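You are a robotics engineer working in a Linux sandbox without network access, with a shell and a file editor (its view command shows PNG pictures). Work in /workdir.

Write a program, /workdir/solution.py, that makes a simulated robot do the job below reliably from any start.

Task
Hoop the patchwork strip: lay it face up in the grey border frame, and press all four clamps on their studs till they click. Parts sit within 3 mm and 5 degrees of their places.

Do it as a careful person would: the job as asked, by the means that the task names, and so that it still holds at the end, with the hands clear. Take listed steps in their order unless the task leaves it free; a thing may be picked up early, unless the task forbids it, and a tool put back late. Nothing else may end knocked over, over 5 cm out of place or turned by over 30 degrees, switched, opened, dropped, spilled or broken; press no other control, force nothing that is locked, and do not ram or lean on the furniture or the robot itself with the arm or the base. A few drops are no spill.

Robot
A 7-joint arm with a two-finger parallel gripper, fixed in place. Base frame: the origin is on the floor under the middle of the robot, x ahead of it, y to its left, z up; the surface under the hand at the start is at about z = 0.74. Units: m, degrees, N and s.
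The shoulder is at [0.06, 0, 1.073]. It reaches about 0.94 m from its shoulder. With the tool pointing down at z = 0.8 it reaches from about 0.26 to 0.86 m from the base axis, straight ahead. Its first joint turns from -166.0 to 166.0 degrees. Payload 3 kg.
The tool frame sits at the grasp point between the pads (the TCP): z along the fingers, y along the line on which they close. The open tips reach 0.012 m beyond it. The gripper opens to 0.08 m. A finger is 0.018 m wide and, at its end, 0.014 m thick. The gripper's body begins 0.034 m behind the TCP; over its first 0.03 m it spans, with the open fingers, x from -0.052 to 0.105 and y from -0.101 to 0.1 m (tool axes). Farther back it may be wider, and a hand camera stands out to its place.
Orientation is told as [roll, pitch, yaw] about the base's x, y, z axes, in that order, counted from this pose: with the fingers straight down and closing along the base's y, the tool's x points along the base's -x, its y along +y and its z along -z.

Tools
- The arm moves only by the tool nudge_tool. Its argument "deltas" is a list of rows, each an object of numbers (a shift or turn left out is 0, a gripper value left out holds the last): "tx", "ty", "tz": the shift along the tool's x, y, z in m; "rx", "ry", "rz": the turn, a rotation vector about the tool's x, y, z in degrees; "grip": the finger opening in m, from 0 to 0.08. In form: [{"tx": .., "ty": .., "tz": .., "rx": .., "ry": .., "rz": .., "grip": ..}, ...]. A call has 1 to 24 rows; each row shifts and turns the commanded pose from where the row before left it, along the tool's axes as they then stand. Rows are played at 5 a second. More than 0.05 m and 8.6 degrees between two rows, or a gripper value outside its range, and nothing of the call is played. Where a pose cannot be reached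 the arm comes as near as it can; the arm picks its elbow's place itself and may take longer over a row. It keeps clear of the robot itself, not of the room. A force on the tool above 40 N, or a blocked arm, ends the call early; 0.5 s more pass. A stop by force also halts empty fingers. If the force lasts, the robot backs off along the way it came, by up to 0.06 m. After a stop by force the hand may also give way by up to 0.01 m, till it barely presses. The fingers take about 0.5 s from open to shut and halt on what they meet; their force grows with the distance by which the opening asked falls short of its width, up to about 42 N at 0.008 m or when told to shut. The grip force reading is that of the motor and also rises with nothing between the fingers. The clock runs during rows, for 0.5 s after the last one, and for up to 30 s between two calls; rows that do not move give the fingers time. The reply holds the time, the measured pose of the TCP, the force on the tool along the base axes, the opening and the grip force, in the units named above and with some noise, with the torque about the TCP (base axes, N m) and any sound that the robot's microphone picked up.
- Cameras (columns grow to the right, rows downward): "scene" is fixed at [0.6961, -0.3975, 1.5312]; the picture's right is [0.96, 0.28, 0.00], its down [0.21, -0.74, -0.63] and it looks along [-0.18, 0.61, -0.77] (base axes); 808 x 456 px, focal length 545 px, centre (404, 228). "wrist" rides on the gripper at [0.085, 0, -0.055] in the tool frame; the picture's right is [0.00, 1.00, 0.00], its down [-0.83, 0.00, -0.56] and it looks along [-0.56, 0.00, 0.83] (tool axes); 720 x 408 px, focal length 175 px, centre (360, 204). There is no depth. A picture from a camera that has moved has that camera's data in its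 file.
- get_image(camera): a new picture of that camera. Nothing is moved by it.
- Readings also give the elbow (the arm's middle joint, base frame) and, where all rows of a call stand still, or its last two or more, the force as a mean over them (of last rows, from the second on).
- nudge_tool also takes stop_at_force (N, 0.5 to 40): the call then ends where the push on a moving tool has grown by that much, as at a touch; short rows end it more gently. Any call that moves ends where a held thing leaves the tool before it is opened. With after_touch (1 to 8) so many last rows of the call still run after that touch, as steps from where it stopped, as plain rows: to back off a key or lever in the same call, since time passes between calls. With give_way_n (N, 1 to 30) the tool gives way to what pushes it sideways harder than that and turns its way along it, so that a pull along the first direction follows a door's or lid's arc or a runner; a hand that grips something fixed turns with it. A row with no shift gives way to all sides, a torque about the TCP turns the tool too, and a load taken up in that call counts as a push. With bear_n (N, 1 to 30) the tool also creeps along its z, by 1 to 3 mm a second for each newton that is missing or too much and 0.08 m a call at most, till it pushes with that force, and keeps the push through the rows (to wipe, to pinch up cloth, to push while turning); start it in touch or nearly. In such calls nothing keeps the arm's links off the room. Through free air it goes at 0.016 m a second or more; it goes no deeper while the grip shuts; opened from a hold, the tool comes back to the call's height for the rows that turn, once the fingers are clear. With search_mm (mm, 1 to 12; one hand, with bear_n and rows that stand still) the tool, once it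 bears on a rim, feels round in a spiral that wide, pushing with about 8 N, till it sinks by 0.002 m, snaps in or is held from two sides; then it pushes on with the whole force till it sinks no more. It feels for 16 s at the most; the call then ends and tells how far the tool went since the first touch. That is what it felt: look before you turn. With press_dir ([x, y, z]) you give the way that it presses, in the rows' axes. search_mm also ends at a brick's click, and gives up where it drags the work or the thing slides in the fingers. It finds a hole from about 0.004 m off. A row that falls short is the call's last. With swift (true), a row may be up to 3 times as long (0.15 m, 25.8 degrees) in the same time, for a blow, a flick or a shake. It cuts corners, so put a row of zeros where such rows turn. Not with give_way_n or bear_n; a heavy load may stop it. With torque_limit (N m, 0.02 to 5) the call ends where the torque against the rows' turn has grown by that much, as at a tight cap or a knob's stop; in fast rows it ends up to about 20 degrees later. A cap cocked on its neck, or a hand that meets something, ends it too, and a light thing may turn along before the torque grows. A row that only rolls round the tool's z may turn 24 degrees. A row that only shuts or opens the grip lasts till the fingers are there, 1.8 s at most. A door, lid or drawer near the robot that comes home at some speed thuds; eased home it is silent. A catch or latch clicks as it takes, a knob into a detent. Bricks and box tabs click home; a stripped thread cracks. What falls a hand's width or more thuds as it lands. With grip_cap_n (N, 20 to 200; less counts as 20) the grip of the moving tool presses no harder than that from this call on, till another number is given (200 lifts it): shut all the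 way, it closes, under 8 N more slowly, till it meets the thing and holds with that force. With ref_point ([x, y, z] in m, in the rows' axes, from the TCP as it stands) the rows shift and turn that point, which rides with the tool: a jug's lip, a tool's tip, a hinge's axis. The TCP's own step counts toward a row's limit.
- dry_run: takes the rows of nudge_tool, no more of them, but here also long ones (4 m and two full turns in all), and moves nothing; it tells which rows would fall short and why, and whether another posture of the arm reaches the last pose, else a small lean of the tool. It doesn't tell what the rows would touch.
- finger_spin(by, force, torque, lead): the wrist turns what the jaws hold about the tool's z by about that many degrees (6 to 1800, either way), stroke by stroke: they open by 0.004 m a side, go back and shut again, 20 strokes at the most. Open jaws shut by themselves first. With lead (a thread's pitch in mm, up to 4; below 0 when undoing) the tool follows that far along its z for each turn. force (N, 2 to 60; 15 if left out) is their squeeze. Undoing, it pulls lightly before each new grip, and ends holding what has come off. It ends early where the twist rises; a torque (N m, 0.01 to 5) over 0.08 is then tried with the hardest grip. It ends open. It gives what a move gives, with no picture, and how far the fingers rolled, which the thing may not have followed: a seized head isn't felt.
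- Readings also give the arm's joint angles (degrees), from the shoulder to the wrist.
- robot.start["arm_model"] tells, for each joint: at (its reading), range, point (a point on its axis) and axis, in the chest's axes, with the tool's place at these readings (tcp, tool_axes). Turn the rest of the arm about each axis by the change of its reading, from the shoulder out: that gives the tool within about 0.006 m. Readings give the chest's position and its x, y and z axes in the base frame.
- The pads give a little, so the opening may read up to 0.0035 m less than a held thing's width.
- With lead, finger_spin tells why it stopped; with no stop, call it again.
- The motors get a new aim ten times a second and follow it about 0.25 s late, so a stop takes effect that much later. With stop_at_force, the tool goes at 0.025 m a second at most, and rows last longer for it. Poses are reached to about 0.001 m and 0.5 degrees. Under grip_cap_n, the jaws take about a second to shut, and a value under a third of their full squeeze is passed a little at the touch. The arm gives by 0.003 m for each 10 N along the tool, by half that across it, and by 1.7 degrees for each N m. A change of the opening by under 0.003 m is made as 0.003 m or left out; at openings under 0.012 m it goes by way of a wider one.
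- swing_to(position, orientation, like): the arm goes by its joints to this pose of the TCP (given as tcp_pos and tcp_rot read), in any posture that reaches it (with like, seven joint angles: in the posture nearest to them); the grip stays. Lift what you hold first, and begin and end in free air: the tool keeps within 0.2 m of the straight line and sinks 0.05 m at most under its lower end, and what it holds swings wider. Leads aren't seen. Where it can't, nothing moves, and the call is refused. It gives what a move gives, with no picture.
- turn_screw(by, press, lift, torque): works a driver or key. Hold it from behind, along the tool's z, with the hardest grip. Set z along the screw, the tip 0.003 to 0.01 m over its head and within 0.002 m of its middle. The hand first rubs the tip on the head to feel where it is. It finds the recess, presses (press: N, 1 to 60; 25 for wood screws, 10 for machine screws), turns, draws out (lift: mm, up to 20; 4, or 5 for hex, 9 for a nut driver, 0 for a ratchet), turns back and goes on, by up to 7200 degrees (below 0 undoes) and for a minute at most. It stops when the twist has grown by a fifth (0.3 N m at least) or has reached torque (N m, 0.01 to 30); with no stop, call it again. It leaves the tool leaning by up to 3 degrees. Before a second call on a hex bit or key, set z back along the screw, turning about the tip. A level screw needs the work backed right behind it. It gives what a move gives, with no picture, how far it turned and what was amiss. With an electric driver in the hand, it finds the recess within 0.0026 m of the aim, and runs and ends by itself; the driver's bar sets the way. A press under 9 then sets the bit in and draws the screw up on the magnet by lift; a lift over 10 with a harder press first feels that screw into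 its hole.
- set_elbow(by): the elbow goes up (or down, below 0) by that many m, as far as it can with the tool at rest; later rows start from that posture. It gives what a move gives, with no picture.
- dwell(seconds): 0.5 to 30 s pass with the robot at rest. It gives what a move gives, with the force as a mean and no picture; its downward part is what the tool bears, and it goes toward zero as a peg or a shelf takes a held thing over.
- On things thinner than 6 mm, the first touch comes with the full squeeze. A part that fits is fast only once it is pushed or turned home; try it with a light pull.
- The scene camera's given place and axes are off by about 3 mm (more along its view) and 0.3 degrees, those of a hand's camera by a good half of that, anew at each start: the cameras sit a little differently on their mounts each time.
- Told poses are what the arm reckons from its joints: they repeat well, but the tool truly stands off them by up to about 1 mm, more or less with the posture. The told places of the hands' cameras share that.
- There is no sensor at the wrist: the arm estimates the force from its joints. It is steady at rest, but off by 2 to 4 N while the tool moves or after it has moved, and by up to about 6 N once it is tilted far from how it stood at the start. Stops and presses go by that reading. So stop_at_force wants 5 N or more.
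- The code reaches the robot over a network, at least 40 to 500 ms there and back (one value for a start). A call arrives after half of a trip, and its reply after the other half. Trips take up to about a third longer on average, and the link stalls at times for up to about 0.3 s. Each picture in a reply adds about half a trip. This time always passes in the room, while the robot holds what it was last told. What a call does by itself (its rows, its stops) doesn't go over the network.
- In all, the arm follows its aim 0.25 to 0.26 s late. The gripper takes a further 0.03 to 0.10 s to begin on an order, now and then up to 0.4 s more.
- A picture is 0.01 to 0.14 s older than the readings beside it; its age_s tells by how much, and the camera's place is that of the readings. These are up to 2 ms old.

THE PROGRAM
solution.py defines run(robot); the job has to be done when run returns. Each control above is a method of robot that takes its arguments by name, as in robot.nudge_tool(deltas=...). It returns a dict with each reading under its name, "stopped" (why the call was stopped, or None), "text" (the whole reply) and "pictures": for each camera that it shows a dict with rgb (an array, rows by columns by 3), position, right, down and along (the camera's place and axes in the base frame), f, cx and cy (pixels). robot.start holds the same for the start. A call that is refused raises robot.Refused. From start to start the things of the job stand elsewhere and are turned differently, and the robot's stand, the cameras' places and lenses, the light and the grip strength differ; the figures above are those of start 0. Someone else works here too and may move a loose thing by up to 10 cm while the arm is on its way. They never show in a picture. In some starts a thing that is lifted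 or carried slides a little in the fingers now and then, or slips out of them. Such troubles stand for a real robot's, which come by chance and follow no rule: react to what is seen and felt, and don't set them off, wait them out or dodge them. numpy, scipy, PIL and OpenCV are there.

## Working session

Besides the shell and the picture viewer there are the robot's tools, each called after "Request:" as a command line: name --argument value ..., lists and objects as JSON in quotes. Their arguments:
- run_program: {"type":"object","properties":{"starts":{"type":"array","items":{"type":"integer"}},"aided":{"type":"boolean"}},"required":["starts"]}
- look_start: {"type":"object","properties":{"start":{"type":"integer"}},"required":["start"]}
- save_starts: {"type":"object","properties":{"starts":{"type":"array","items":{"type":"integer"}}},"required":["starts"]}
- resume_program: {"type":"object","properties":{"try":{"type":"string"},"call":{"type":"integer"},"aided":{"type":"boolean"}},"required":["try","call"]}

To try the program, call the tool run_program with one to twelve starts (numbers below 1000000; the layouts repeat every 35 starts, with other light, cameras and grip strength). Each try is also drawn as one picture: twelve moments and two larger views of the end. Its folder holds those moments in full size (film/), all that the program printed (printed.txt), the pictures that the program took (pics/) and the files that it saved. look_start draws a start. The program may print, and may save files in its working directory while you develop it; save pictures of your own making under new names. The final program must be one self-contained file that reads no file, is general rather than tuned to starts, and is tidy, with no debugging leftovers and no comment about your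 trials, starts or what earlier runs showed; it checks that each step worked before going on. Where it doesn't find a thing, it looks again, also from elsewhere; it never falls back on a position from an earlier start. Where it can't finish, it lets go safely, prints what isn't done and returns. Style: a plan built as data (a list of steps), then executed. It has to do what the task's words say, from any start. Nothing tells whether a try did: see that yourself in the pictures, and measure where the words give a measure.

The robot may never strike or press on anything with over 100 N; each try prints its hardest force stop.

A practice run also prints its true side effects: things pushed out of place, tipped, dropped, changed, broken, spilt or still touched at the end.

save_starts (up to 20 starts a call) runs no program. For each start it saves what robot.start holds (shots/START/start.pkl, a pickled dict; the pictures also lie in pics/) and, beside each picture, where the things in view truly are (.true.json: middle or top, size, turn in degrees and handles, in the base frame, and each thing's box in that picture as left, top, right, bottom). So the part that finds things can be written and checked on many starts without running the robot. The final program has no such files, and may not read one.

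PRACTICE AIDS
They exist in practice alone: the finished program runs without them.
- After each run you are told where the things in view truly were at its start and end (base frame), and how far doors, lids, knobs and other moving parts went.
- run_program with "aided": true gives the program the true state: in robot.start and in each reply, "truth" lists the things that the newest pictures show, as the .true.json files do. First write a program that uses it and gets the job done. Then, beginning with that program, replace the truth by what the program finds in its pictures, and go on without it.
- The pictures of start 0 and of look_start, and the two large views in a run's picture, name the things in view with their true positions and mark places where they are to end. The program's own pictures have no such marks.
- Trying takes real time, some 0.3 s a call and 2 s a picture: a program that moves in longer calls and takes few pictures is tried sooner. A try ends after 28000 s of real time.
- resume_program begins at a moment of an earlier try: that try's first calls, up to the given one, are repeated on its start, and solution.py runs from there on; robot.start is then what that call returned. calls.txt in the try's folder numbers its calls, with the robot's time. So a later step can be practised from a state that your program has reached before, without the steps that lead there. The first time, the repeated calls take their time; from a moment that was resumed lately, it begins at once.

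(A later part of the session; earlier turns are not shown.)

```bash
cd /workdir && cat dev/build.sh && wc -l src/*.py && cat src/1_geometry.py src/2_vision.py
```

```text
#!/bin/bash
cd /workdir; cat src/[0-9]_*.py > solution.py
[ "$1" = final ] || cat dev/debug_tail.py >> solution.py
[ "$1" = fault ] && sed "s/@MODE@/$2/" dev/fault_tail.py >> solution.py
python -c "import solution" && wc -l solution.py; rm -rf __pycache__
  183 src/1_geometry.py
  373 src/2_vision.py
  138 src/3_arm.py
   57 src/4_grasps.py
  554 src/5_job.py
 1305 total
"""Hoop a patchwork strip: lay it in the border frame and snap the four clamps on.

The scene camera shows roughly where things are.  The hand camera then measures each part
before it is taken, and again in the fingers together with the frame before it is put down.
Poses are 4 x 4 matrices in the base frame; a part's x runs along it and its z points up.
The jig's origin is the middle of the frame's top, with y toward the strip's rest.
"""
import contextlib
import functools
import itertools
import re
from collections import namedtuple

import cv2
import numpy as np
from scipy.spatial.transform import Rotation

MM = 0.001
UP = np.array([0.0, 0.0, 1.0])


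# ---------------------------------------------------------------------------- geometry

def pose(x=0.0, y=0.0, z=0.0, yaw=0.0, pitch=0.0, roll=0.0):
    out = np.eye(4)
    out[:3, :3] = Rotation.from_euler("xyz", [roll, pitch, yaw], degrees=True).as_matrix()
    out[:3, 3] = x, y, z
    return out


def twists(steps):
    """Poses from rows of (shift, rotation vector in degrees)."""
    steps = np.atleast_2d(steps)
    out = np.tile(np.eye(4), (len(steps), 1, 1))
    out[:, :3, :3] = Rotation.from_rotvec(steps[:, 3:], degrees=True).as_matrix()
    out[:, :3, 3] = steps[:, :3]
    return out


def step_between(a, b):
    """The shift and rotation vector that lead from pose a to pose b, in a's axes."""
    step = np.linalg.inv(a) @ b
    return np.r_[step[:3, 3], Rotation.from_matrix(step[:3, :3]).as_rotvec(degrees=True)]


def placed(poses, points):
    return points @ np.swapaxes(poses[..., :3, :3], -1, -2) + poses[..., None, :3, 3]


def shifted(start, by):
    out = start.copy()
    out[..., :3, 3] += by
    return out


def at_height(start, z):
    return shifted(start, UP * (z - start[2, 3]))


def yaw_of(part):
    return np.degrees(np.arctan2(part[1, 0], part[0, 0]))


def level(part):
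    return pose(*part[:3, 3], yaw_of(part))


def tilt_of(part):
    return np.degrees(np.arccos(min(1.0, abs(part[2, 2]))))


def apart(a, b):
    return np.linalg.norm(a[:2, 3] - b[:2, 3])


def grid(*axes):
    return np.array(list(itertools.product(*axes)), float)


class Box(namedtuple("Box", "pose half")):
    @classmethod
    def spanning(cls, xs, ys, zs):
        ends = np.array([xs, ys, zs]) * MM
        return cls(pose(*ends.mean(1)), np.abs(ends[:, 1] - ends[:, 0]) / 2)

    def moved(self, by):
        return Box(by @ self.pose, self.half)

    def corners(self):
        return placed(self.pose, grid(*[(-1, 1)] * 3) * self.half)

    def top(self):
        return self.corners()[:, 2].max()

    def bottom(self):
        return self.corners()[:, 2].min()

    def edge_points(self, spacing, faces=2):
        """Points on the box's edges, or with faces=1 all over its surface."""
        unit = grid(*[np.linspace(-1, 1, int(2 * h / spacing) + 2) for h in self.half])
        return placed(self.pose, unit[(np.abs(unit) == 1).sum(1) >= faces] * self.half)

    def distance(self, points):
        """Signed distance of points from the box."""
        beyond = np.abs((points - self.pose[:3, 3]) @ self.pose[:3, :3]) - self.half
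        return np.linalg.norm(np.maximum(beyond, 0), axis=-1) + np.minimum(beyond.max(-1), 0)

    def covers(self, points, margin=0.0):
        """Whether points lie over or under the box."""
        beyond = np.abs((points - self.pose[:3, 3]) @ self.pose[:3, :3]) - self.half
        return (beyond[..., :2] < margin).all(-1)


def clearance(points, boxes):
    return min(box.distance(points).min() for box in boxes)


def ramp(value, low, high):
    return np.clip((value - low) / (high - low), 0, 1)


# ---------------------------------------------------------------------------- the workplace

TABLE_Z = 0.740
FRAME_Z = TABLE_Z + 18 * MM
STUD_HEIGHT = 8 * MM

BENCH = Box.spanning((-550, 420), (-370, 410), (-60, -18))
BOARD = Box.spanning((-124, 124), (-71, 184), (-18, -9))
FRAME = Box.spanning((-100, 100), (-48, 48), (-9, 0))
RECESS = Box.spanning((-81, 81), (-28, 28), (-9, -3))
STOPS = [Box.spanning((-70, 70), (49 * s, 58 * s), (-9, -2)) for s in (1, -1)] + [
    Box.spanning((101 * s, 110 * s), (-30, 30), (-9, -2)) for s in (1, -1)]
STUDS = [Box.spanning((x - 3, x + 3), (y - 3, y + 3), (0, 8))
         for x, y in np.r_[grid((-40, 40), (-34.5, 34.5)), grid((-87, 87), (-11, 11))]]
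RESTS = [Box.spanning((37 * s, 47 * s), (120, 160), (-9, 7)) for s in (1, -1)]
STRIP_REST = pose(0, 140 * MM, 8.5 * MM)
FLOORS = [FRAME_Z + box.top() for box in (BENCH, BOARD, RECESS, FRAME, RESTS[0])]
# The neighbouring job's parts and its leaning instruction card, and the railing behind the bench.
KEEP_OUT = [Box.spanning((297, 365), (-70, 160), (-18, 20)),
            Box.spanning((430, 700), (-80, 170), (-18, 90)),
            Box.spanning((0, 450), (0, 250), (0, 370)).moved(pose(0.255, 0.207, -0.018, roll=-23)),
            Box.spanning((255, 700), (207, 420), (-18, 0)),
            Box.spanning((-900, 900), (410, 600), (-18, 500))]


class Ground:
    """A map of the heights that loose parts can lie on; each box replaces what was there before it."""
    size = 3000

    def __init__(self, boxes):
        self.heights = np.full((self.size, self.size), TABLE_Z, np.float32)
        for box in boxes:
            cv2.fillConvexPoly(self.heights, cv2.convexHull(self.cells(box.corners())), box.top())

    def cells(self, points):
        return np.clip(np.round(points[..., :2] / MM) + self.size / 2, 0, self.size - 1).astype(np.int32)

    def doubt(self, model, poses):
        """How much it speaks against poses that the part would be sunk into something, or float."""
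        points = placed(poses, model.underside)
        x, y = np.moveaxis(self.cells(points), -1, 0)
        sunk = (self.heights[y, x] - points[..., 2]).max(-1)
        return 0.4 * ramp(sunk, 1.5 * MM, 8 * MM) + 0.25 * ramp(-sunk, 1.5 * MM, 10 * MM)


FINGERTIP = 12 * MM
PALM = Box.spanning((-52, 40), (-101, 101), (-130, -34))
HAND_BULK = [PALM, Box.spanning((40, 107), (-30, 30), (-100, -33)),
             Box.spanning((-90, 90), (-90, 90), (-300, -110))]


def fingers(gap):
    """Both fingers at an opening, in the tool's frame: tips, flaring middles and roots."""
    inner = gap / MM / 2
    return [Box.spanning((-9, 9), (s * inner, s * (inner + thick)), zs) for s in (1, -1)
            for thick, zs in ((14.5, (-5, 12)), (21, (-13, -5)), (27, (-34, -13)))]


@functools.lru_cache(maxsize=None)
def hand_points(gap):
    return np.vstack([box.edge_points(5 * MM, faces=1 if box.pose[2, 3] > 0 else 2) for box in fingers(gap)]
                     + [box.edge_points(20 * MM) for box in HAND_BULK])

# ---------------------------------------------------------------------------- how things look

WHITE, BLUE, RED = (0.92, 0.90, 0.84), (0.17, 0.24, 0.48), (0.70, 0.21, 0.19)
TEAL, YELLOW = (0.17, 0.43, 0.47), (0.86, 0.73, 0.27)
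WOOD, BROWN, DARK_GREY, GREY = (0.84, 0.73, 0.53), (0.36, 0.22, 0.14), (0.31, 0.32, 0.34), (0.55,) * 3


def opponent(rgb):
    """Colours as brightness and two stressed colour differences."""
    mix = np.array([[0.3, 1.5, 0], [0.3, -1.5, 1.2], [0.3, 0, -1.2]], np.float32)
    return np.asarray(rgb, np.float32) @ mix


def line(start, end, face=UP, other_face=-UP, spacing=2.5 * MM):
    """Edge samples as (point, direction, normals of the two faces that meet there)."""
    start, end = np.array(start), np.array(end)
    length = np.linalg.norm(end - start)
    count = max(2, round(length / spacing))
    return [(start + (end - start) * (i + 0.5) / count, (end - start) / length, face, other_face)
            for i in range(count)]


def circle(x, y, z, radius):
    turns = np.linspace(0, 2 * np.pi, 20, endpoint=False)
    return [((x + radius * c, y + radius * s, z), (-s, c, 0), UP, 0 * UP)
            for c, s in zip(np.cos(turns), np.sin(turns))]


def box_lines(box):
    samples, axes = [], np.eye(3)
    for along, (s, t) in itertools.product(range(3), grid((-1, 1), (-1, 1))):
        a, b = s * axes[along - 1], t * axes[along - 2]
        middle, half = box.pose[:3, 3] + (a + b) * box.half, axes[along] * (box.half - MM)
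        samples += line(middle - half, middle + half, a, b)
    return samples


def underside(box):
    points = Box(box.pose, box.half - (3 * MM, 3 * MM, 0)).edge_points(5 * MM, faces=1)
    return points[points[:, 2] == points[:, 2].min()]


class Model:
    """A thing's looks: spots with the colour that they should show, and edges.

    It is sought where the picture's key layer responds, and found where the likeness passes the threshold.
    """
    layer, faintest = "colour", 0.004

    def paint(self, eyes):
        return self.colours[None]

    def outline(self, eye):
        """Printed lines and the edges that bound the thing, seen from a place in its own frame."""
        points, directions, face, other_face = np.swapaxes(self.edges, 0, 1)
        shown = (((eye - points) * face).sum(1) > 0) != (((eye - points) * other_face).sum(1) > 0)
        return points[shown], directions[shown]


class Jig(Model):
    key, threshold = "wood", 0.6

    def __init__(self):
        spots = np.r_[grid(np.linspace(-140, 140, 15), np.linspace(-87, 203, 15), [-18]),
                      grid(np.linspace(-105, 105, 15), np.linspace(-54, 54, 9), [-18])] * MM
        colours = np.tile(GREY, (len(spots), 1))
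        window = Box.spanning((-72, 72), (-20, 20), (-10, -9))
        for box, colour in [(BOARD, WOOD), *[(s, BROWN) for s in STOPS], (FRAME, DARK_GREY), (window, WOOD)]:
            inside = (np.abs(spots - box.pose[:3, 3]) <= box.half)[:, :2].all(1)
            spots[inside, 2], colours[inside] = box.pose[2, 3] + box.half[2], colour
        bare = (np.abs(spots - STRIP_REST[:3, 3])[:, :2] > (0.095, 0.04)).any(1)
        self.spots, self.colours = spots[bare], opponent(colours[bare])
        self.key_spots = spots[bare & (colours == WOOD).all(1)]
        # Only beside its corners does the frame stand out against the wood.
        edges = np.array(box_lines(FRAME))
        x, y = np.abs(edges[:, 0, :2].T) / MM
        studs = [e for stud in STUDS for e in circle(*stud.pose[:2, 3], 7 * MM, 3 * MM)[::2]]
        self.edges = np.r_[edges[((x > 73) & (x < 95)) | ((y > 32) & (y < 43))], studs]


# How a part is taken: the fingertips' heights over its underside (the best first), the grip asked for,
# how far from its middle it may be held to be seated, and how far it then goes down past the studs.
Handling = namedtuple("Handling", "tip_heights opening force off_centre descent")


class Strip(Model):
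    name, count, key, threshold = "strip", 1, "yellow", 0.7
    box = Box.spanning((-80, 80), (-27.5, 27.5), (-1.5, 1.5))
    handling = Handling(tip_heights=(-1.5 * MM,), opening=0.052, force=20, off_centre=20 * MM, descent=11 * MM)

    def __init__(self):
        self.shapes, self.underside = (self,), underside(self.box)
        length, _, top = self.box.half
        patch, border = length / 3, 19.8 * MM
        self.spots = grid(np.linspace(-0.077, 0.077, 30), np.linspace(-0.024, 0.024, 9), [top])
        x, y = np.abs(self.spots[:, :2].T)
        colours = np.array([YELLOW, TEAL, RED])[(x // patch).astype(int)]
        colours[y > border * (x % patch) / patch] = WHITE
        colours[y > border] = BLUE
        self.colours, self.key_spots = opponent(colours), self.spots[(colours == YELLOW).all(1)]
        edges = []
        for side in (border, -border):
            edges += line((-length, side, top), (length, side, top))
            for end, n in grid((patch, -patch), range(3)):
                edges += line((end * n, 0, top), (end * (n + 1), side, top))[1:-1]
                if n < 2:
                    edges += line((end * (n + 1), 0, top), (end * (n + 1), side, top))[1:-1]
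        self.edges = np.array(edges)


class Clamp(Model):
    """A clamp lying flat; its shapes are that and the same clamp lying on its side."""
    count, threshold, faintest = 2, 0.66, 0.015

    def __init__(self, name, layer, length, hole, flat=None):
        self.name, self.layer, self.key = name, layer, layer
        turn = pose(roll=90 if flat else 0)[:3, :3]
        half = np.abs(turn @ (length, 22 * MM, 14 * MM)) / 2
        self.box = Box(np.eye(4), half)
        self.handling = Handling(tip_heights=(3 * MM, 0.5 * MM, 2 * half[2] - 5.5 * MM), opening=0, force=60,
                                 off_centre=4 * MM + length / 10, descent=STUD_HEIGHT)
        self.key_spots = grid(np.linspace(-0.9, 0.9, 9), (-0.6, 0, 0.6), [1]) * half
        rims = [Box(np.eye(4), half + (grow, grow, 0)).edge_points(0.012) for grow in (-1.5 * MM, 2 * MM, 5 * MM)]
        self.spots = np.vstack([self.key_spots, *rims])
        holes = np.array([edge for x in (hole, -hole) for edge in circle(x, 0, 7 * MM, 3.5 * MM)]) @ turn.T
        self.edges = np.r_[box_lines(self.box), holes, holes * (1, -1, -1)]
        # The top is lighter than the sides, so its edges show like printed lines.
        self.edges[self.edges[:, 0, 2] > half[2] - 0.1 * MM, 2:] = UP, -UP
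        self.underside = underside(self.box)
        if not flat:
            self.underside = self.underside[np.hypot(np.abs(self.underside[:, 0]) - hole, self.underside[:, 1]) > 6 * MM]
        self.shapes = (flat, self) if flat else (self, Clamp(f"{name} on its side", layer, length, hole, self))

    def paint(self, eyes):
        """1 where the line of sight through a spot meets the clamp's top, less on its sides, else 0."""
        rays = self.spots - eyes[:, None]
        with np.errstate(divide="ignore", invalid="ignore"):
            a, b = [(s * self.box.half - eyes[:, None]) / rays for s in (-1, 1)]
        entry = np.minimum(a, b)
        met = entry.max(-1) <= np.maximum(a, b).min(-1)
        return (met * np.where(entry.argmax(-1) == 2, 1, 0.6))[..., None].astype(np.float32)


JIG, STRIP = Jig(), Strip()
LONG = Clamp("long clamp", "orange", length=120 * MM, hole=40 * MM)
SHORT = Clamp("short clamp", "teal", length=42 * MM, hole=11 * MM)


class Part(namedtuple("Part", "model pose")):
    @property
    def kind(self):
        return self.model.shapes[0]

    @property
    def box(self):
        return self.model.box.moved(self.pose)

    @property
    def touch_spot(self):
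        """The middle of the top, but a little downhill on a slope: fingertips touch it with their uphill edge."""
        normal = self.pose[:3, 2]
        downhill = normal * (1, 1, 0) / max(0.1, np.hypot(*normal[:2]))
        return shifted(self.pose, self.model.box.half[2] * normal + 9 * MM * downhill)

    def is_same(self, other):
        return self.kind is other.kind and self.box.covers(other.pose[:3, 3], 9 * MM)


# ---------------------------------------------------------------------------- pictures

Fit = namedtuple("Fit", "pose support")
# How far a fit may leave its prior: shifts and turns in the thing's own axes.
LYING_FLAT = (2 * MM, 2 * MM, 0.4 * MM, 0.3, 0.3, 2)
LYING_ANY_WAY = (2 * MM, 2 * MM, 2 * MM, 4, 4, 2)
IN_ITS_STOPS = (1.5 * MM, 1.5 * MM, 0.4 * MM, 0.15, 0.15, 0.7)


def strongest(fits):
    return max(fits, key=lambda fit: fit.support)


class View:
    """One picture with its camera; whatever lies behind the blocking boxes is left out."""

    def __init__(self, picture, correction=0.0, blockers=()):
        self.axes = np.column_stack([picture[k] for k in ("right", "down", "along")])
        self.eye = np.asarray(picture["position"], float) + correction
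        self.focal, self.centre = picture["f"], np.array([picture["cx"], picture["cy"]]) - 0.5
        self.random = np.random.default_rng(0)
        self.layers = self.colour_layers(np.asarray(picture["rgb"], np.float32) / 255)
        self.clear = np.ones(self.layers["orange"].shape, np.uint8)
        for box in blockers:
            self.block(box)

    @staticmethod
    def colour_layers(rgb):
        high, low = rgb.max(2), rgb.min(2)
        greys = rgb[(high - low < 0.2 * high) & (high > 0.25) & (high < 0.9)]
        if len(greys):
            cast = np.median(greys / greys.mean(1, keepdims=True), axis=0)
            rgb = rgb / cast
        r, g, b = np.moveaxis(rgb, 2, 0)
        warm, golden = (r - g) / (r + g + 0.02), (g - b) / (g + b + 0.02)
        cool = g - r - 0.5 * np.abs(g - b)
        return {"colour": opponent(rgb),
                "light": opponent(rgb ** 2.2),
                "soft": cv2.GaussianBlur(opponent(np.sqrt(rgb + 0.02)), None, 1.0),
                "orange": ramp(warm, 0.04, 0.24) * ramp(r, 0.3, 0.55) * ramp(golden, 0.03, 0.12),
                "teal": np.maximum(ramp(cool / (g + r + 0.05), 0.04, 0.3), ramp(cool, 0.03, 0.12)),
                "yellow": ramp(golden, 0.2, 0.4) * ramp(-warm, -0.16, -0.1) * ramp(r, 0.3, 0.5),
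                "wood": ramp(golden, 0.04, 0.12) * ramp(-warm, -0.16, -0.1) * ramp(warm, -0.01, 0.02)}

    def block(self, box):
        points = Box(box.pose, box.half + 1.5 * MM).edge_points(0.005)
        points = points[(points - self.eye) @ self.axes[:, 2] > 5 * MM]
        if len(points) > 2:
            cv2.fillConvexPoly(self.clear, cv2.convexHull(self.pixels(points).astype(np.int32)), 0)

    def pixels(self, points):
        seen = (points - self.eye) @ self.axes
        return self.centre + self.focal * seen[..., :2] / np.maximum(seen[..., 2:], 1e-3)

    def sample(self, layer, pixels):
        values = cv2.remap(self.layers[layer], pixels.astype(np.float32), None, cv2.INTER_LINEAR)
        return values.reshape(*pixels.shape[:2], -1)

    def shows(self, pixels):
        return cv2.remap(self.clear, pixels.astype(np.float32), None, cv2.INTER_NEAREST) > 0

    def likeness(self, model, poses):
        """For each pose, how well the picture correlates with the model's paint."""
        scores = []
        for batch in np.array_split(poses, len(poses) // 500 + 1):
            pixels = self.pixels(placed(batch, model.spots))
            weight = self.shows(pixels)[..., None].astype(np.float32)
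            count = weight.sum(1, keepdims=True) + 1e-3
            eyes = np.einsum("nji,nj->ni", batch[:, :3, :3], self.eye - batch[:, :3, 3])
            got, want = [weight * (v - (weight * v).sum(1, keepdims=True) / count)
                         for v in (self.sample(model.layer, pixels), model.paint(eyes))]
            count = count.ravel()
            spread = ((got ** 2).sum((1, 2)) + model.faintest * count) * (want ** 2).sum((1, 2))
            scores.append((got * want).sum((1, 2)) / np.sqrt(spread + 1e-6)
                          * np.minimum(1, count / (0.7 * len(model.spots))))
        return np.concatenate(scores)

    def crispness(self, model, poses):
        """For each pose, how much of the model's outline lies on edges in the picture."""
        points, directions = model.outline(placed(np.linalg.inv(poses[0]), self.eye[None])[0])
        pixels, normals = self.projected_edges(poses, points, directions)
        change = self.sample("soft", pixels + 1.5 * normals) - self.sample("soft", pixels - 1.5 * normals)
        change = np.linalg.norm(change, axis=-1)
        shown = self.shows(pixels)
        return (shown * change / (change + 0.1)).sum(1) / (shown.sum(1) + 10)

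    def climb(self, judge, model, starts, spread, depth=0.0, rounds=12, tries=40):
        """Improve poses by ever smaller random steps, in their own axes and along the line of sight."""
        best = np.array(starts)
        for scale in np.geomspace(1, 0.06, rounds):
            noise = self.random.normal(size=(len(best), tries, 7)) * scale
            noise[:, 0] = 0
            trials = best[:, None] @ twists(noise[..., :6].reshape(-1, 6) * spread).reshape(-1, tries, 4, 4)
            sight = self.eye - trials[..., :3, 3]
            trials = shifted(trials, sight / sight[..., 2:] * noise[..., 6:] * depth)
            scores = judge(model, trials.reshape(-1, 4, 4)).reshape(-1, tries)
            best = trials[np.arange(len(best)), scores.argmax(1)]
        order = np.argsort(-scores.max(1))
        return best[order], scores.max(1)[order]

    def search(self, model, height, allowed, hints=(), seeds=2500, keep=10):
        """Level poses at a height that look like the model, with their scores, the best first."""
        rows, columns = np.nonzero((self.layers[model.key] > 0.3) & (self.clear > 0))
        rays = np.c_[(np.c_[columns, rows] - self.centre) / self.focal, np.ones(len(rows))] @ self.axes.T
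        rays = rays[rays[:, 2] < -0.2 * np.linalg.norm(rays, axis=1)]
        points = self.eye + rays * (height + model.key_spots[0, 2] - self.eye[2]) / rays[:, 2:]
        points = points[allowed(points)]
        if not len(points):
            return []
        # Thin them to an even grid, so that near things get no more seeds than far ones.
        points = points[np.unique(np.round(points[:, :2] / (3 * MM)), axis=0, return_index=True)[1]]
        poses = twists(np.c_[np.zeros((seeds, 5)), self.random.uniform(-180, 180, seeds)])
        anchors = np.einsum("nij,nj->ni", poses[:, :3, :3], self.random.choice(model.key_spots, seeds))
        poses[:, :3, 3] = self.random.choice(points, seeds) - anchors
        size = np.abs(model.spots[:, 0]).max()
        starts = []
        for candidate in poses[np.argsort(-self.likeness(model, poses))[:seeds // 8]]:
            if len(starts) < keep and all(apart(candidate, s) > size / 3 for s in starts):
                starts.append(candidate)
        found, spread = [], (size / 6, size / 8, 0, 0, 0, 14)
        for candidate, score in zip(*self.climb(self.likeness, model, [*hints, *starts], spread)):
            if allowed(candidate[None, :3, 3])[0] and all(apart(candidate, f) > size / 3 for f, _ in found):
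                found.append((candidate, score))
        return found

    def examine(self, model, expected, allowed, ground):
        """The best exact fit of a part seen from close by: lying flat on one of the floors, or else any way."""
        def likely(model, poses):
            return self.likeness(model, poses) - ground.doubt(model, poses)

        def judged(start, spread):
            at, support = self.fit(model, start, spread)
            support = min(support, self.likeness(model, at[None])[0] + 0.15) - ground.doubt(model, at)
            return Fit(at, allowed(at[None, :3, 3])[0] * support)

        fits, starts = [Fit(None, 0.0)], []
        for floor in sorted(FLOORS, key=lambda floor: abs(floor - expected.box.bottom())):
            hint = at_height(level(expected.pose), floor + model.box.half[2])
            for start, score in self.search(model, hint[2, 3], allowed, [hint])[:2]:
                starts.append(start)
                if score > model.threshold and ground.doubt(model, start) < 0.04:
                    fits.append(judged(start, LYING_FLAT))
            if strongest(fits).support > 0.85:
                return strongest(fits)
        if starts:
            starts, _ = self.climb(likely, model, starts * 3, (3 * MM, 3 * MM, 0, 6, 6, 3), 6 * MM, rounds=20)
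        return strongest(fits + [judged(start, LYING_ANY_WAY) for start in starts[:5]])

    def locate(self, expected, allowed, ground):
        """The part that is expected about there, in the shape that fits best; or None."""
        found, needed = None, 0.68
        for model in sorted(expected.model.shapes, key=lambda shape: shape is not expected.model):
            if needed < 0.9:
                fit = self.examine(model, expected, allowed, ground)
                if fit.support > needed:
                    found, needed = Part(model, fit.pose), fit.support
        return found

    def projected_edges(self, poses, points, directions):
        pixels = self.pixels(placed(poses, points))
        tangents = self.pixels(placed(poses, points + 1e-4 * directions)) - pixels
        return pixels, tangents[..., ::-1] * (1, -1) / (np.linalg.norm(tangents, axis=-1, keepdims=True) + 1e-12)

    def edge_pixels(self, model, at, reach):
        """For the model's edges in view: points, normals in the picture, the edge found, its strength."""
        points, directions = model.outline(placed(np.linalg.inv(at), self.eye[None])[0])
        pixels, normals = self.projected_edges(at, points, directions)
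        tangents = normals[:, ::-1] * (-1, 1)
        offsets = np.arange(-reach - 0.5, reach + 0.51, 0.25)
        across = pixels[:, None] + normals[:, None] * offsets[:, None]
        change, sharp = [np.linalg.norm(sum(s * self.sample(layer, across + (0.7 * s * normals + t * tangents)[:, None])
                                            for s in (-1, 1) for t in (-0.8, 0, 0.8)), axis=-1) / 3
                         for layer in ("colour", "light")]
        peak = (change * np.exp(-0.5 * (offsets / reach) ** 2)).argmax(1)
        near = np.abs(np.arange(len(offsets)) - peak[:, None]) <= 4
        # In the shade a smaller change makes an edge.
        brightness = self.sample("colour", pixels[:, None])[:, 0, 0]
        strength = (change * near).max(1) / np.sqrt(np.minimum(1, 2 * brightness + 0.04))
        # A blurred edge lies truly only in linear light.
        hump = np.maximum(sharp - 0.6 * (sharp * near).max(1, keepdims=True), 0) * near + 1e-9 * near
        found = pixels + normals * ((hump * offsets).sum(1) / hump.sum(1))[:, None]
        shown = self.shows(across).all(1)
        return points[shown], normals[shown], found[shown], strength[shown]

    def fit(self, model, prior, spread):
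        """Snap the model's edges to the picture's; the pose may leave the prior by about the spread."""
        at = self.climb(self.crispness, model, [prior] * 6, spread)[0][0]
        stiffness = np.diag(1 / np.square(spread))
        nudges = twists(np.diag([1e-5] * 3 + [1e-2] * 3))
        for reach in (3, 2, 2):
            points, normals, found, strength = self.edge_pixels(model, at, reach)
            if len(points) < 12:
                return Fit(prior, 0.0)
            for _ in range(3):
                pixels = self.pixels(placed(at, points))
                miss = ((found - pixels) * normals).sum(1)
                slopes = ((self.pixels(placed(at @ nudges, points)) - pixels) * normals).sum(2).T
                slopes /= [1e-5] * 3 + [1e-2] * 3
                weight = 2 * ramp(strength, 0.03, 0.25) / (1 + (4 * miss / reach) ** 2)
                pull = stiffness @ step_between(prior, at)
                normal = slopes.T * weight @ slopes + stiffness
                at = at @ twists(np.linalg.solve(normal, slopes.T * weight @ miss - pull))[0]
        return Fit(at, np.mean((np.abs(miss) < 0.8) & (strength > 0.05)))
```

```bash
cd /workdir && cat src/3_arm.py src/4_grasps.py
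```

```text
# ---------------------------------------------------------------------------- the arm

DOWN = np.diag([-1.0, 1.0, -1.0, 1.0])
WRIST_BEHIND, WRIST_ASIDE = 0.207, 0.088
STRETCH_LIMITS, ROLL_LIMITS = (0.33, 0.711), (-105, 195)
FAST, SLOW, CREEP = 40 * MM, 5 * MM, 1.4 * MM    # the length of a row
POSE_SLACK = np.array([0.7 * MM] * 3 + [0.4] * 3)


class Trouble(Exception):
    """Something did not go as it should."""


class Arm:
    """Moves by poses.  Rows count from the commanded pose, so that is kept as the aim."""

    def __init__(self, robot):
        self.robot, self.clicks, self.pops = robot, 0, 0
        self.shoulder = np.add(robot.start["chest position"], robot.start["arm_model"]["point"][0])
        self.read(robot.start)
        self.aim = self.pose

    def read(self, reply):
        self.pose = pose(*reply["tcp_pos"], *reply["tcp_rot"][::-1]) @ DOWN
        self.gap, self.stopped = reply["finger_gap"], reply.get("stopped")
        self.listen(reply)

    def listen(self, reply):
        """Count the clamps that snap on and those that pop off again."""
        sounds = " ".join(re.findall(r"heard:(.*)", reply.get("text", "")))
        self.clicks += sounds.count("snap") + sounds.count("click")
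        self.pops += sounds.count("pop")

    def picture(self, camera):
        reply = self.robot.get_image(camera=camera)
        self.listen(reply)
        return reply["pictures"][camera]

    def play(self, rows, **options):
        self.read(self.robot.nudge_tool(deltas=rows, **options))
        if self.stopped:
            self.aim = self.pose

    def posture(self, poses):
        """The distance from shoulder to wrist, and the hand's roll, at poses of the tool."""
        axis, ahead = poses[..., :3, 2], -poses[..., :3, 0]
        flange = poses[..., :3, 3] - WRIST_BEHIND * axis - self.shoulder
        along = (flange * axis).sum(-1)
        outward = flange - along[..., None] * axis
        roll = np.degrees(np.arctan2((np.cross(ahead, outward) * axis).sum(-1), (outward * ahead).sum(-1)))
        return np.hypot(along, np.linalg.norm(outward, axis=-1) - WRIST_ASIDE), (roll + 135) % 360 - 135

    def turning(self, poses):
        """How far the hand has to roll to get to the poses."""
        return np.abs(self.posture(poses)[1] - self.posture(self.pose)[1])

    def reaches(self, poses, spare=0.0):
        stretch, roll = self.posture(poses)
        return ((STRETCH_LIMITS[0] < stretch) & (stretch < STRETCH_LIMITS[1] - spare)
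                & (ROLL_LIMITS[0] < roll) & (roll < ROLL_LIMITS[1]))

    def path(self, targets, pace, start=None):
        """Poses a row apart; the hand turns about the vertical, the way round that the wrist allows."""
        poses = [self.aim if start is None else start]
        for end in targets:
            begin = poses[-1]
            a, b = [complex(*(p[:2, 3] - self.shoulder[:2])) for p in (begin, end)]
            turn = self.posture(end)[1] - self.posture(begin)[1] + np.angle(b / a, deg=True)
            rest = step_between(begin, pose(yaw=-turn) @ end) * (0, 0, 0, 1, 1, 1)
            way = end[:3, 3] - begin[:3, 3]
            count = int(max(np.linalg.norm(way) / pace, (abs(turn) + np.linalg.norm(rest)) / 8)) + 1
            for share in np.arange(1, count + 1) / count:
                poses.append(pose(yaw=share * turn) @ begin @ twists(share * rest)[0])
                poses[-1][:3, 3] = begin[:3, 3] + share * way
        return poses[1:]

    def follow(self, poses, **options):
        """Go through the poses and settle; tell whether the way was free."""
        while poses:
            now, poses = poses[:22], poses[22:]
            rows = [dict(zip(("tx", "ty", "tz", "rx", "ry", "rz"), step_between(a, b).tolist()))
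                    for a, b in zip([self.aim] + now, now)]
            self.aim = now[-1]
            self.play(rows + ([] if poses else [{}, {}]), **options)
            if self.stopped:
                return False
        return True

    def move(self, *targets, pace=FAST):
        """Move through free air, and once more if the tool is not quite there."""
        for legs in (targets, targets[-1:]):
            if not self.follow(self.path(legs, pace)):
                raise Trouble(f"the arm was stopped: {self.stopped}")
            off = step_between(self.aim, self.pose)
            self.aim = self.aim @ twists(off - np.clip(off, -POSE_SLACK, POSE_SLACK))[0]
            if (np.abs(off) < 1.5 * POSE_SLACK).all():
                return

    def rise(self, by):
        self.move(shifted(self.aim, UP * by), pace=2 * SLOW)

    def lower(self, z, force, gently=12 * MM, pace=CREEP):
        """Go straight down to a height, the last part gently; tell whether a touch ended it."""
        end = at_height(self.aim, z)
        near = at_height(end, min(z + gently, self.aim[2, 3]))
        if self.follow(self.path([near], SLOW) + self.path([end], pace, near), stop_at_force=force):
            return False
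        if "force" not in self.stopped:
            raise Trouble(f"the arm was stopped: {self.stopped}")
        self.aim = at_height(end, self.pose[2, 3])
        return True

    def grip(self, opening, force=200):
        for _ in range(3):
            self.play([{"grip": float(opening)}, {}], grip_cap_n=force)
            if not self.stopped:
                return
        raise Trouble(f"the fingers were stopped: {self.stopped}")

    def press(self, force, pace):
        """Push straight down till the force is reached; the arm then eases off by itself."""
        self.lower(self.aim[2, 3] - 30 * MM, force, gently=30 * MM, pace=pace)

    def bear(self, force, poses, **options):
        """Keep up a downward push on the way through the poses."""
        self.follow(poses, bear_n=force, press_dir=(-self.pose[2, :3]).tolist(), **options)
        self.aim = self.pose

    def slide(self, way):
        """Take along what lies under the fingertips, and let it go."""
        self.bear(7, self.path([shifted(self.aim, way)], 2 * CREEP), stop_at_force=18)
        self.rise(35 * MM)

    def feel_for_fit(self):
        """Spiral till the held part sinks onto its studs."""
        self.bear(12, [self.aim] * 4, search_mm=4)


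# ---------------------------------------------------------------------------- ways to take a part

LEAST_ROOM, MOST_SLANT = 1.4 * MM, np.sin(np.radians(24))
Grasp = namedtuple("Grasp", "hold width opening cost")    # hold: the tool in the part's frame


@functools.lru_cache(maxsize=None)
def grasps(model):
    """Ways to pinch a part from above, the plainest first."""
    found, half, tip_heights = [], model.box.half, model.handling.tip_heights
    for turn in (0, 180, 90, 270):
        length, width = 2 * half[:2] if turn % 180 == 0 else 2 * half[1::-1]
        if width > 0.06:
            continue
        offsets = [x * MM for x in (0, 6, -6, 14, -14, 28, -28, 42, -42, 52, -52) if abs(x) * MM < length / 2 - 6 * MM]
        for offset, lean, tip, slant, margin in itertools.product(
                offsets, range(-40, 41, 10), tip_heights, (0, 6, -6, 11, -11), (6 * MM, 3.5 * MM)):
            opening, slope = width + 2 * margin, np.sin(np.radians(abs(slant)))
            # The lowest corner of the fingertips stands that high over the part's underside.
            height = tip + (opening / 2 + 14 * MM) * slope
            if height + width / 2 * slope > 2 * half[2] - min(4 * MM, half[2]):
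                continue
            height += 9 * MM * np.sin(np.radians(abs(lean)))
            hold = (pose(yaw=turn) @ pose(offset, 0, height - half[2], pitch=lean, roll=slant)
                    @ pose(z=FINGERTIP) @ DOWN)
            cost = (abs(offset) / (8 * MM) + abs(lean) / 5 + abs(slant) / 1.5 + (margin < 5 * MM)
                    + abs(tip - tip_heights[0]) / (1.5 * MM) + (turn % 180 > 0))
            found.append(Grasp(hold, width, opening, cost))
    return sorted(found, key=lambda grasp: grasp.cost)


def best_grasp(arm, part, obstacles):
    """The reachable grasp that best combines plainness with room for the hand, and that room."""
    options = grasps(part.model)
    tools = part.pose @ np.array([grasp.hold for grasp in options])
    turning = arm.turning(tools) / 360
    best, least = (None, 0.0), np.inf
    for index in np.nonzero(arm.reaches(tools) & (np.abs(tools[:, 2, 1]) < MOST_SLANT))[0]:
        grasp = options[index]
        if grasp.cost > least:
            break
        # The hand goes down by touch, so it needs no room under the fingertips.
        room = clearance(placed(shifted(tools[index], 3 * MM * UP), hand_points(grasp.opening)), obstacles)
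        cost = grasp.cost + turning[index] + max(0, 4 - room / MM) + 25 * (room < LEAST_ROOM)
        if cost < least:
            best, least = (grasp, room), cost
    return best


def finger_room(part, obstacles):
    """The most room that the fingertips find on both sides of a part, anywhere along it."""
    half = part.model.box.half
    tips = Box(np.eye(4), np.array([9 * MM, half[1] + 18 * MM, 0])).edge_points(4 * MM)
    return max(clearance(placed(part.pose @ pose(along * half[0]), tips), obstacles)
               for along in np.linspace(-0.65, 0.65, 5))
```

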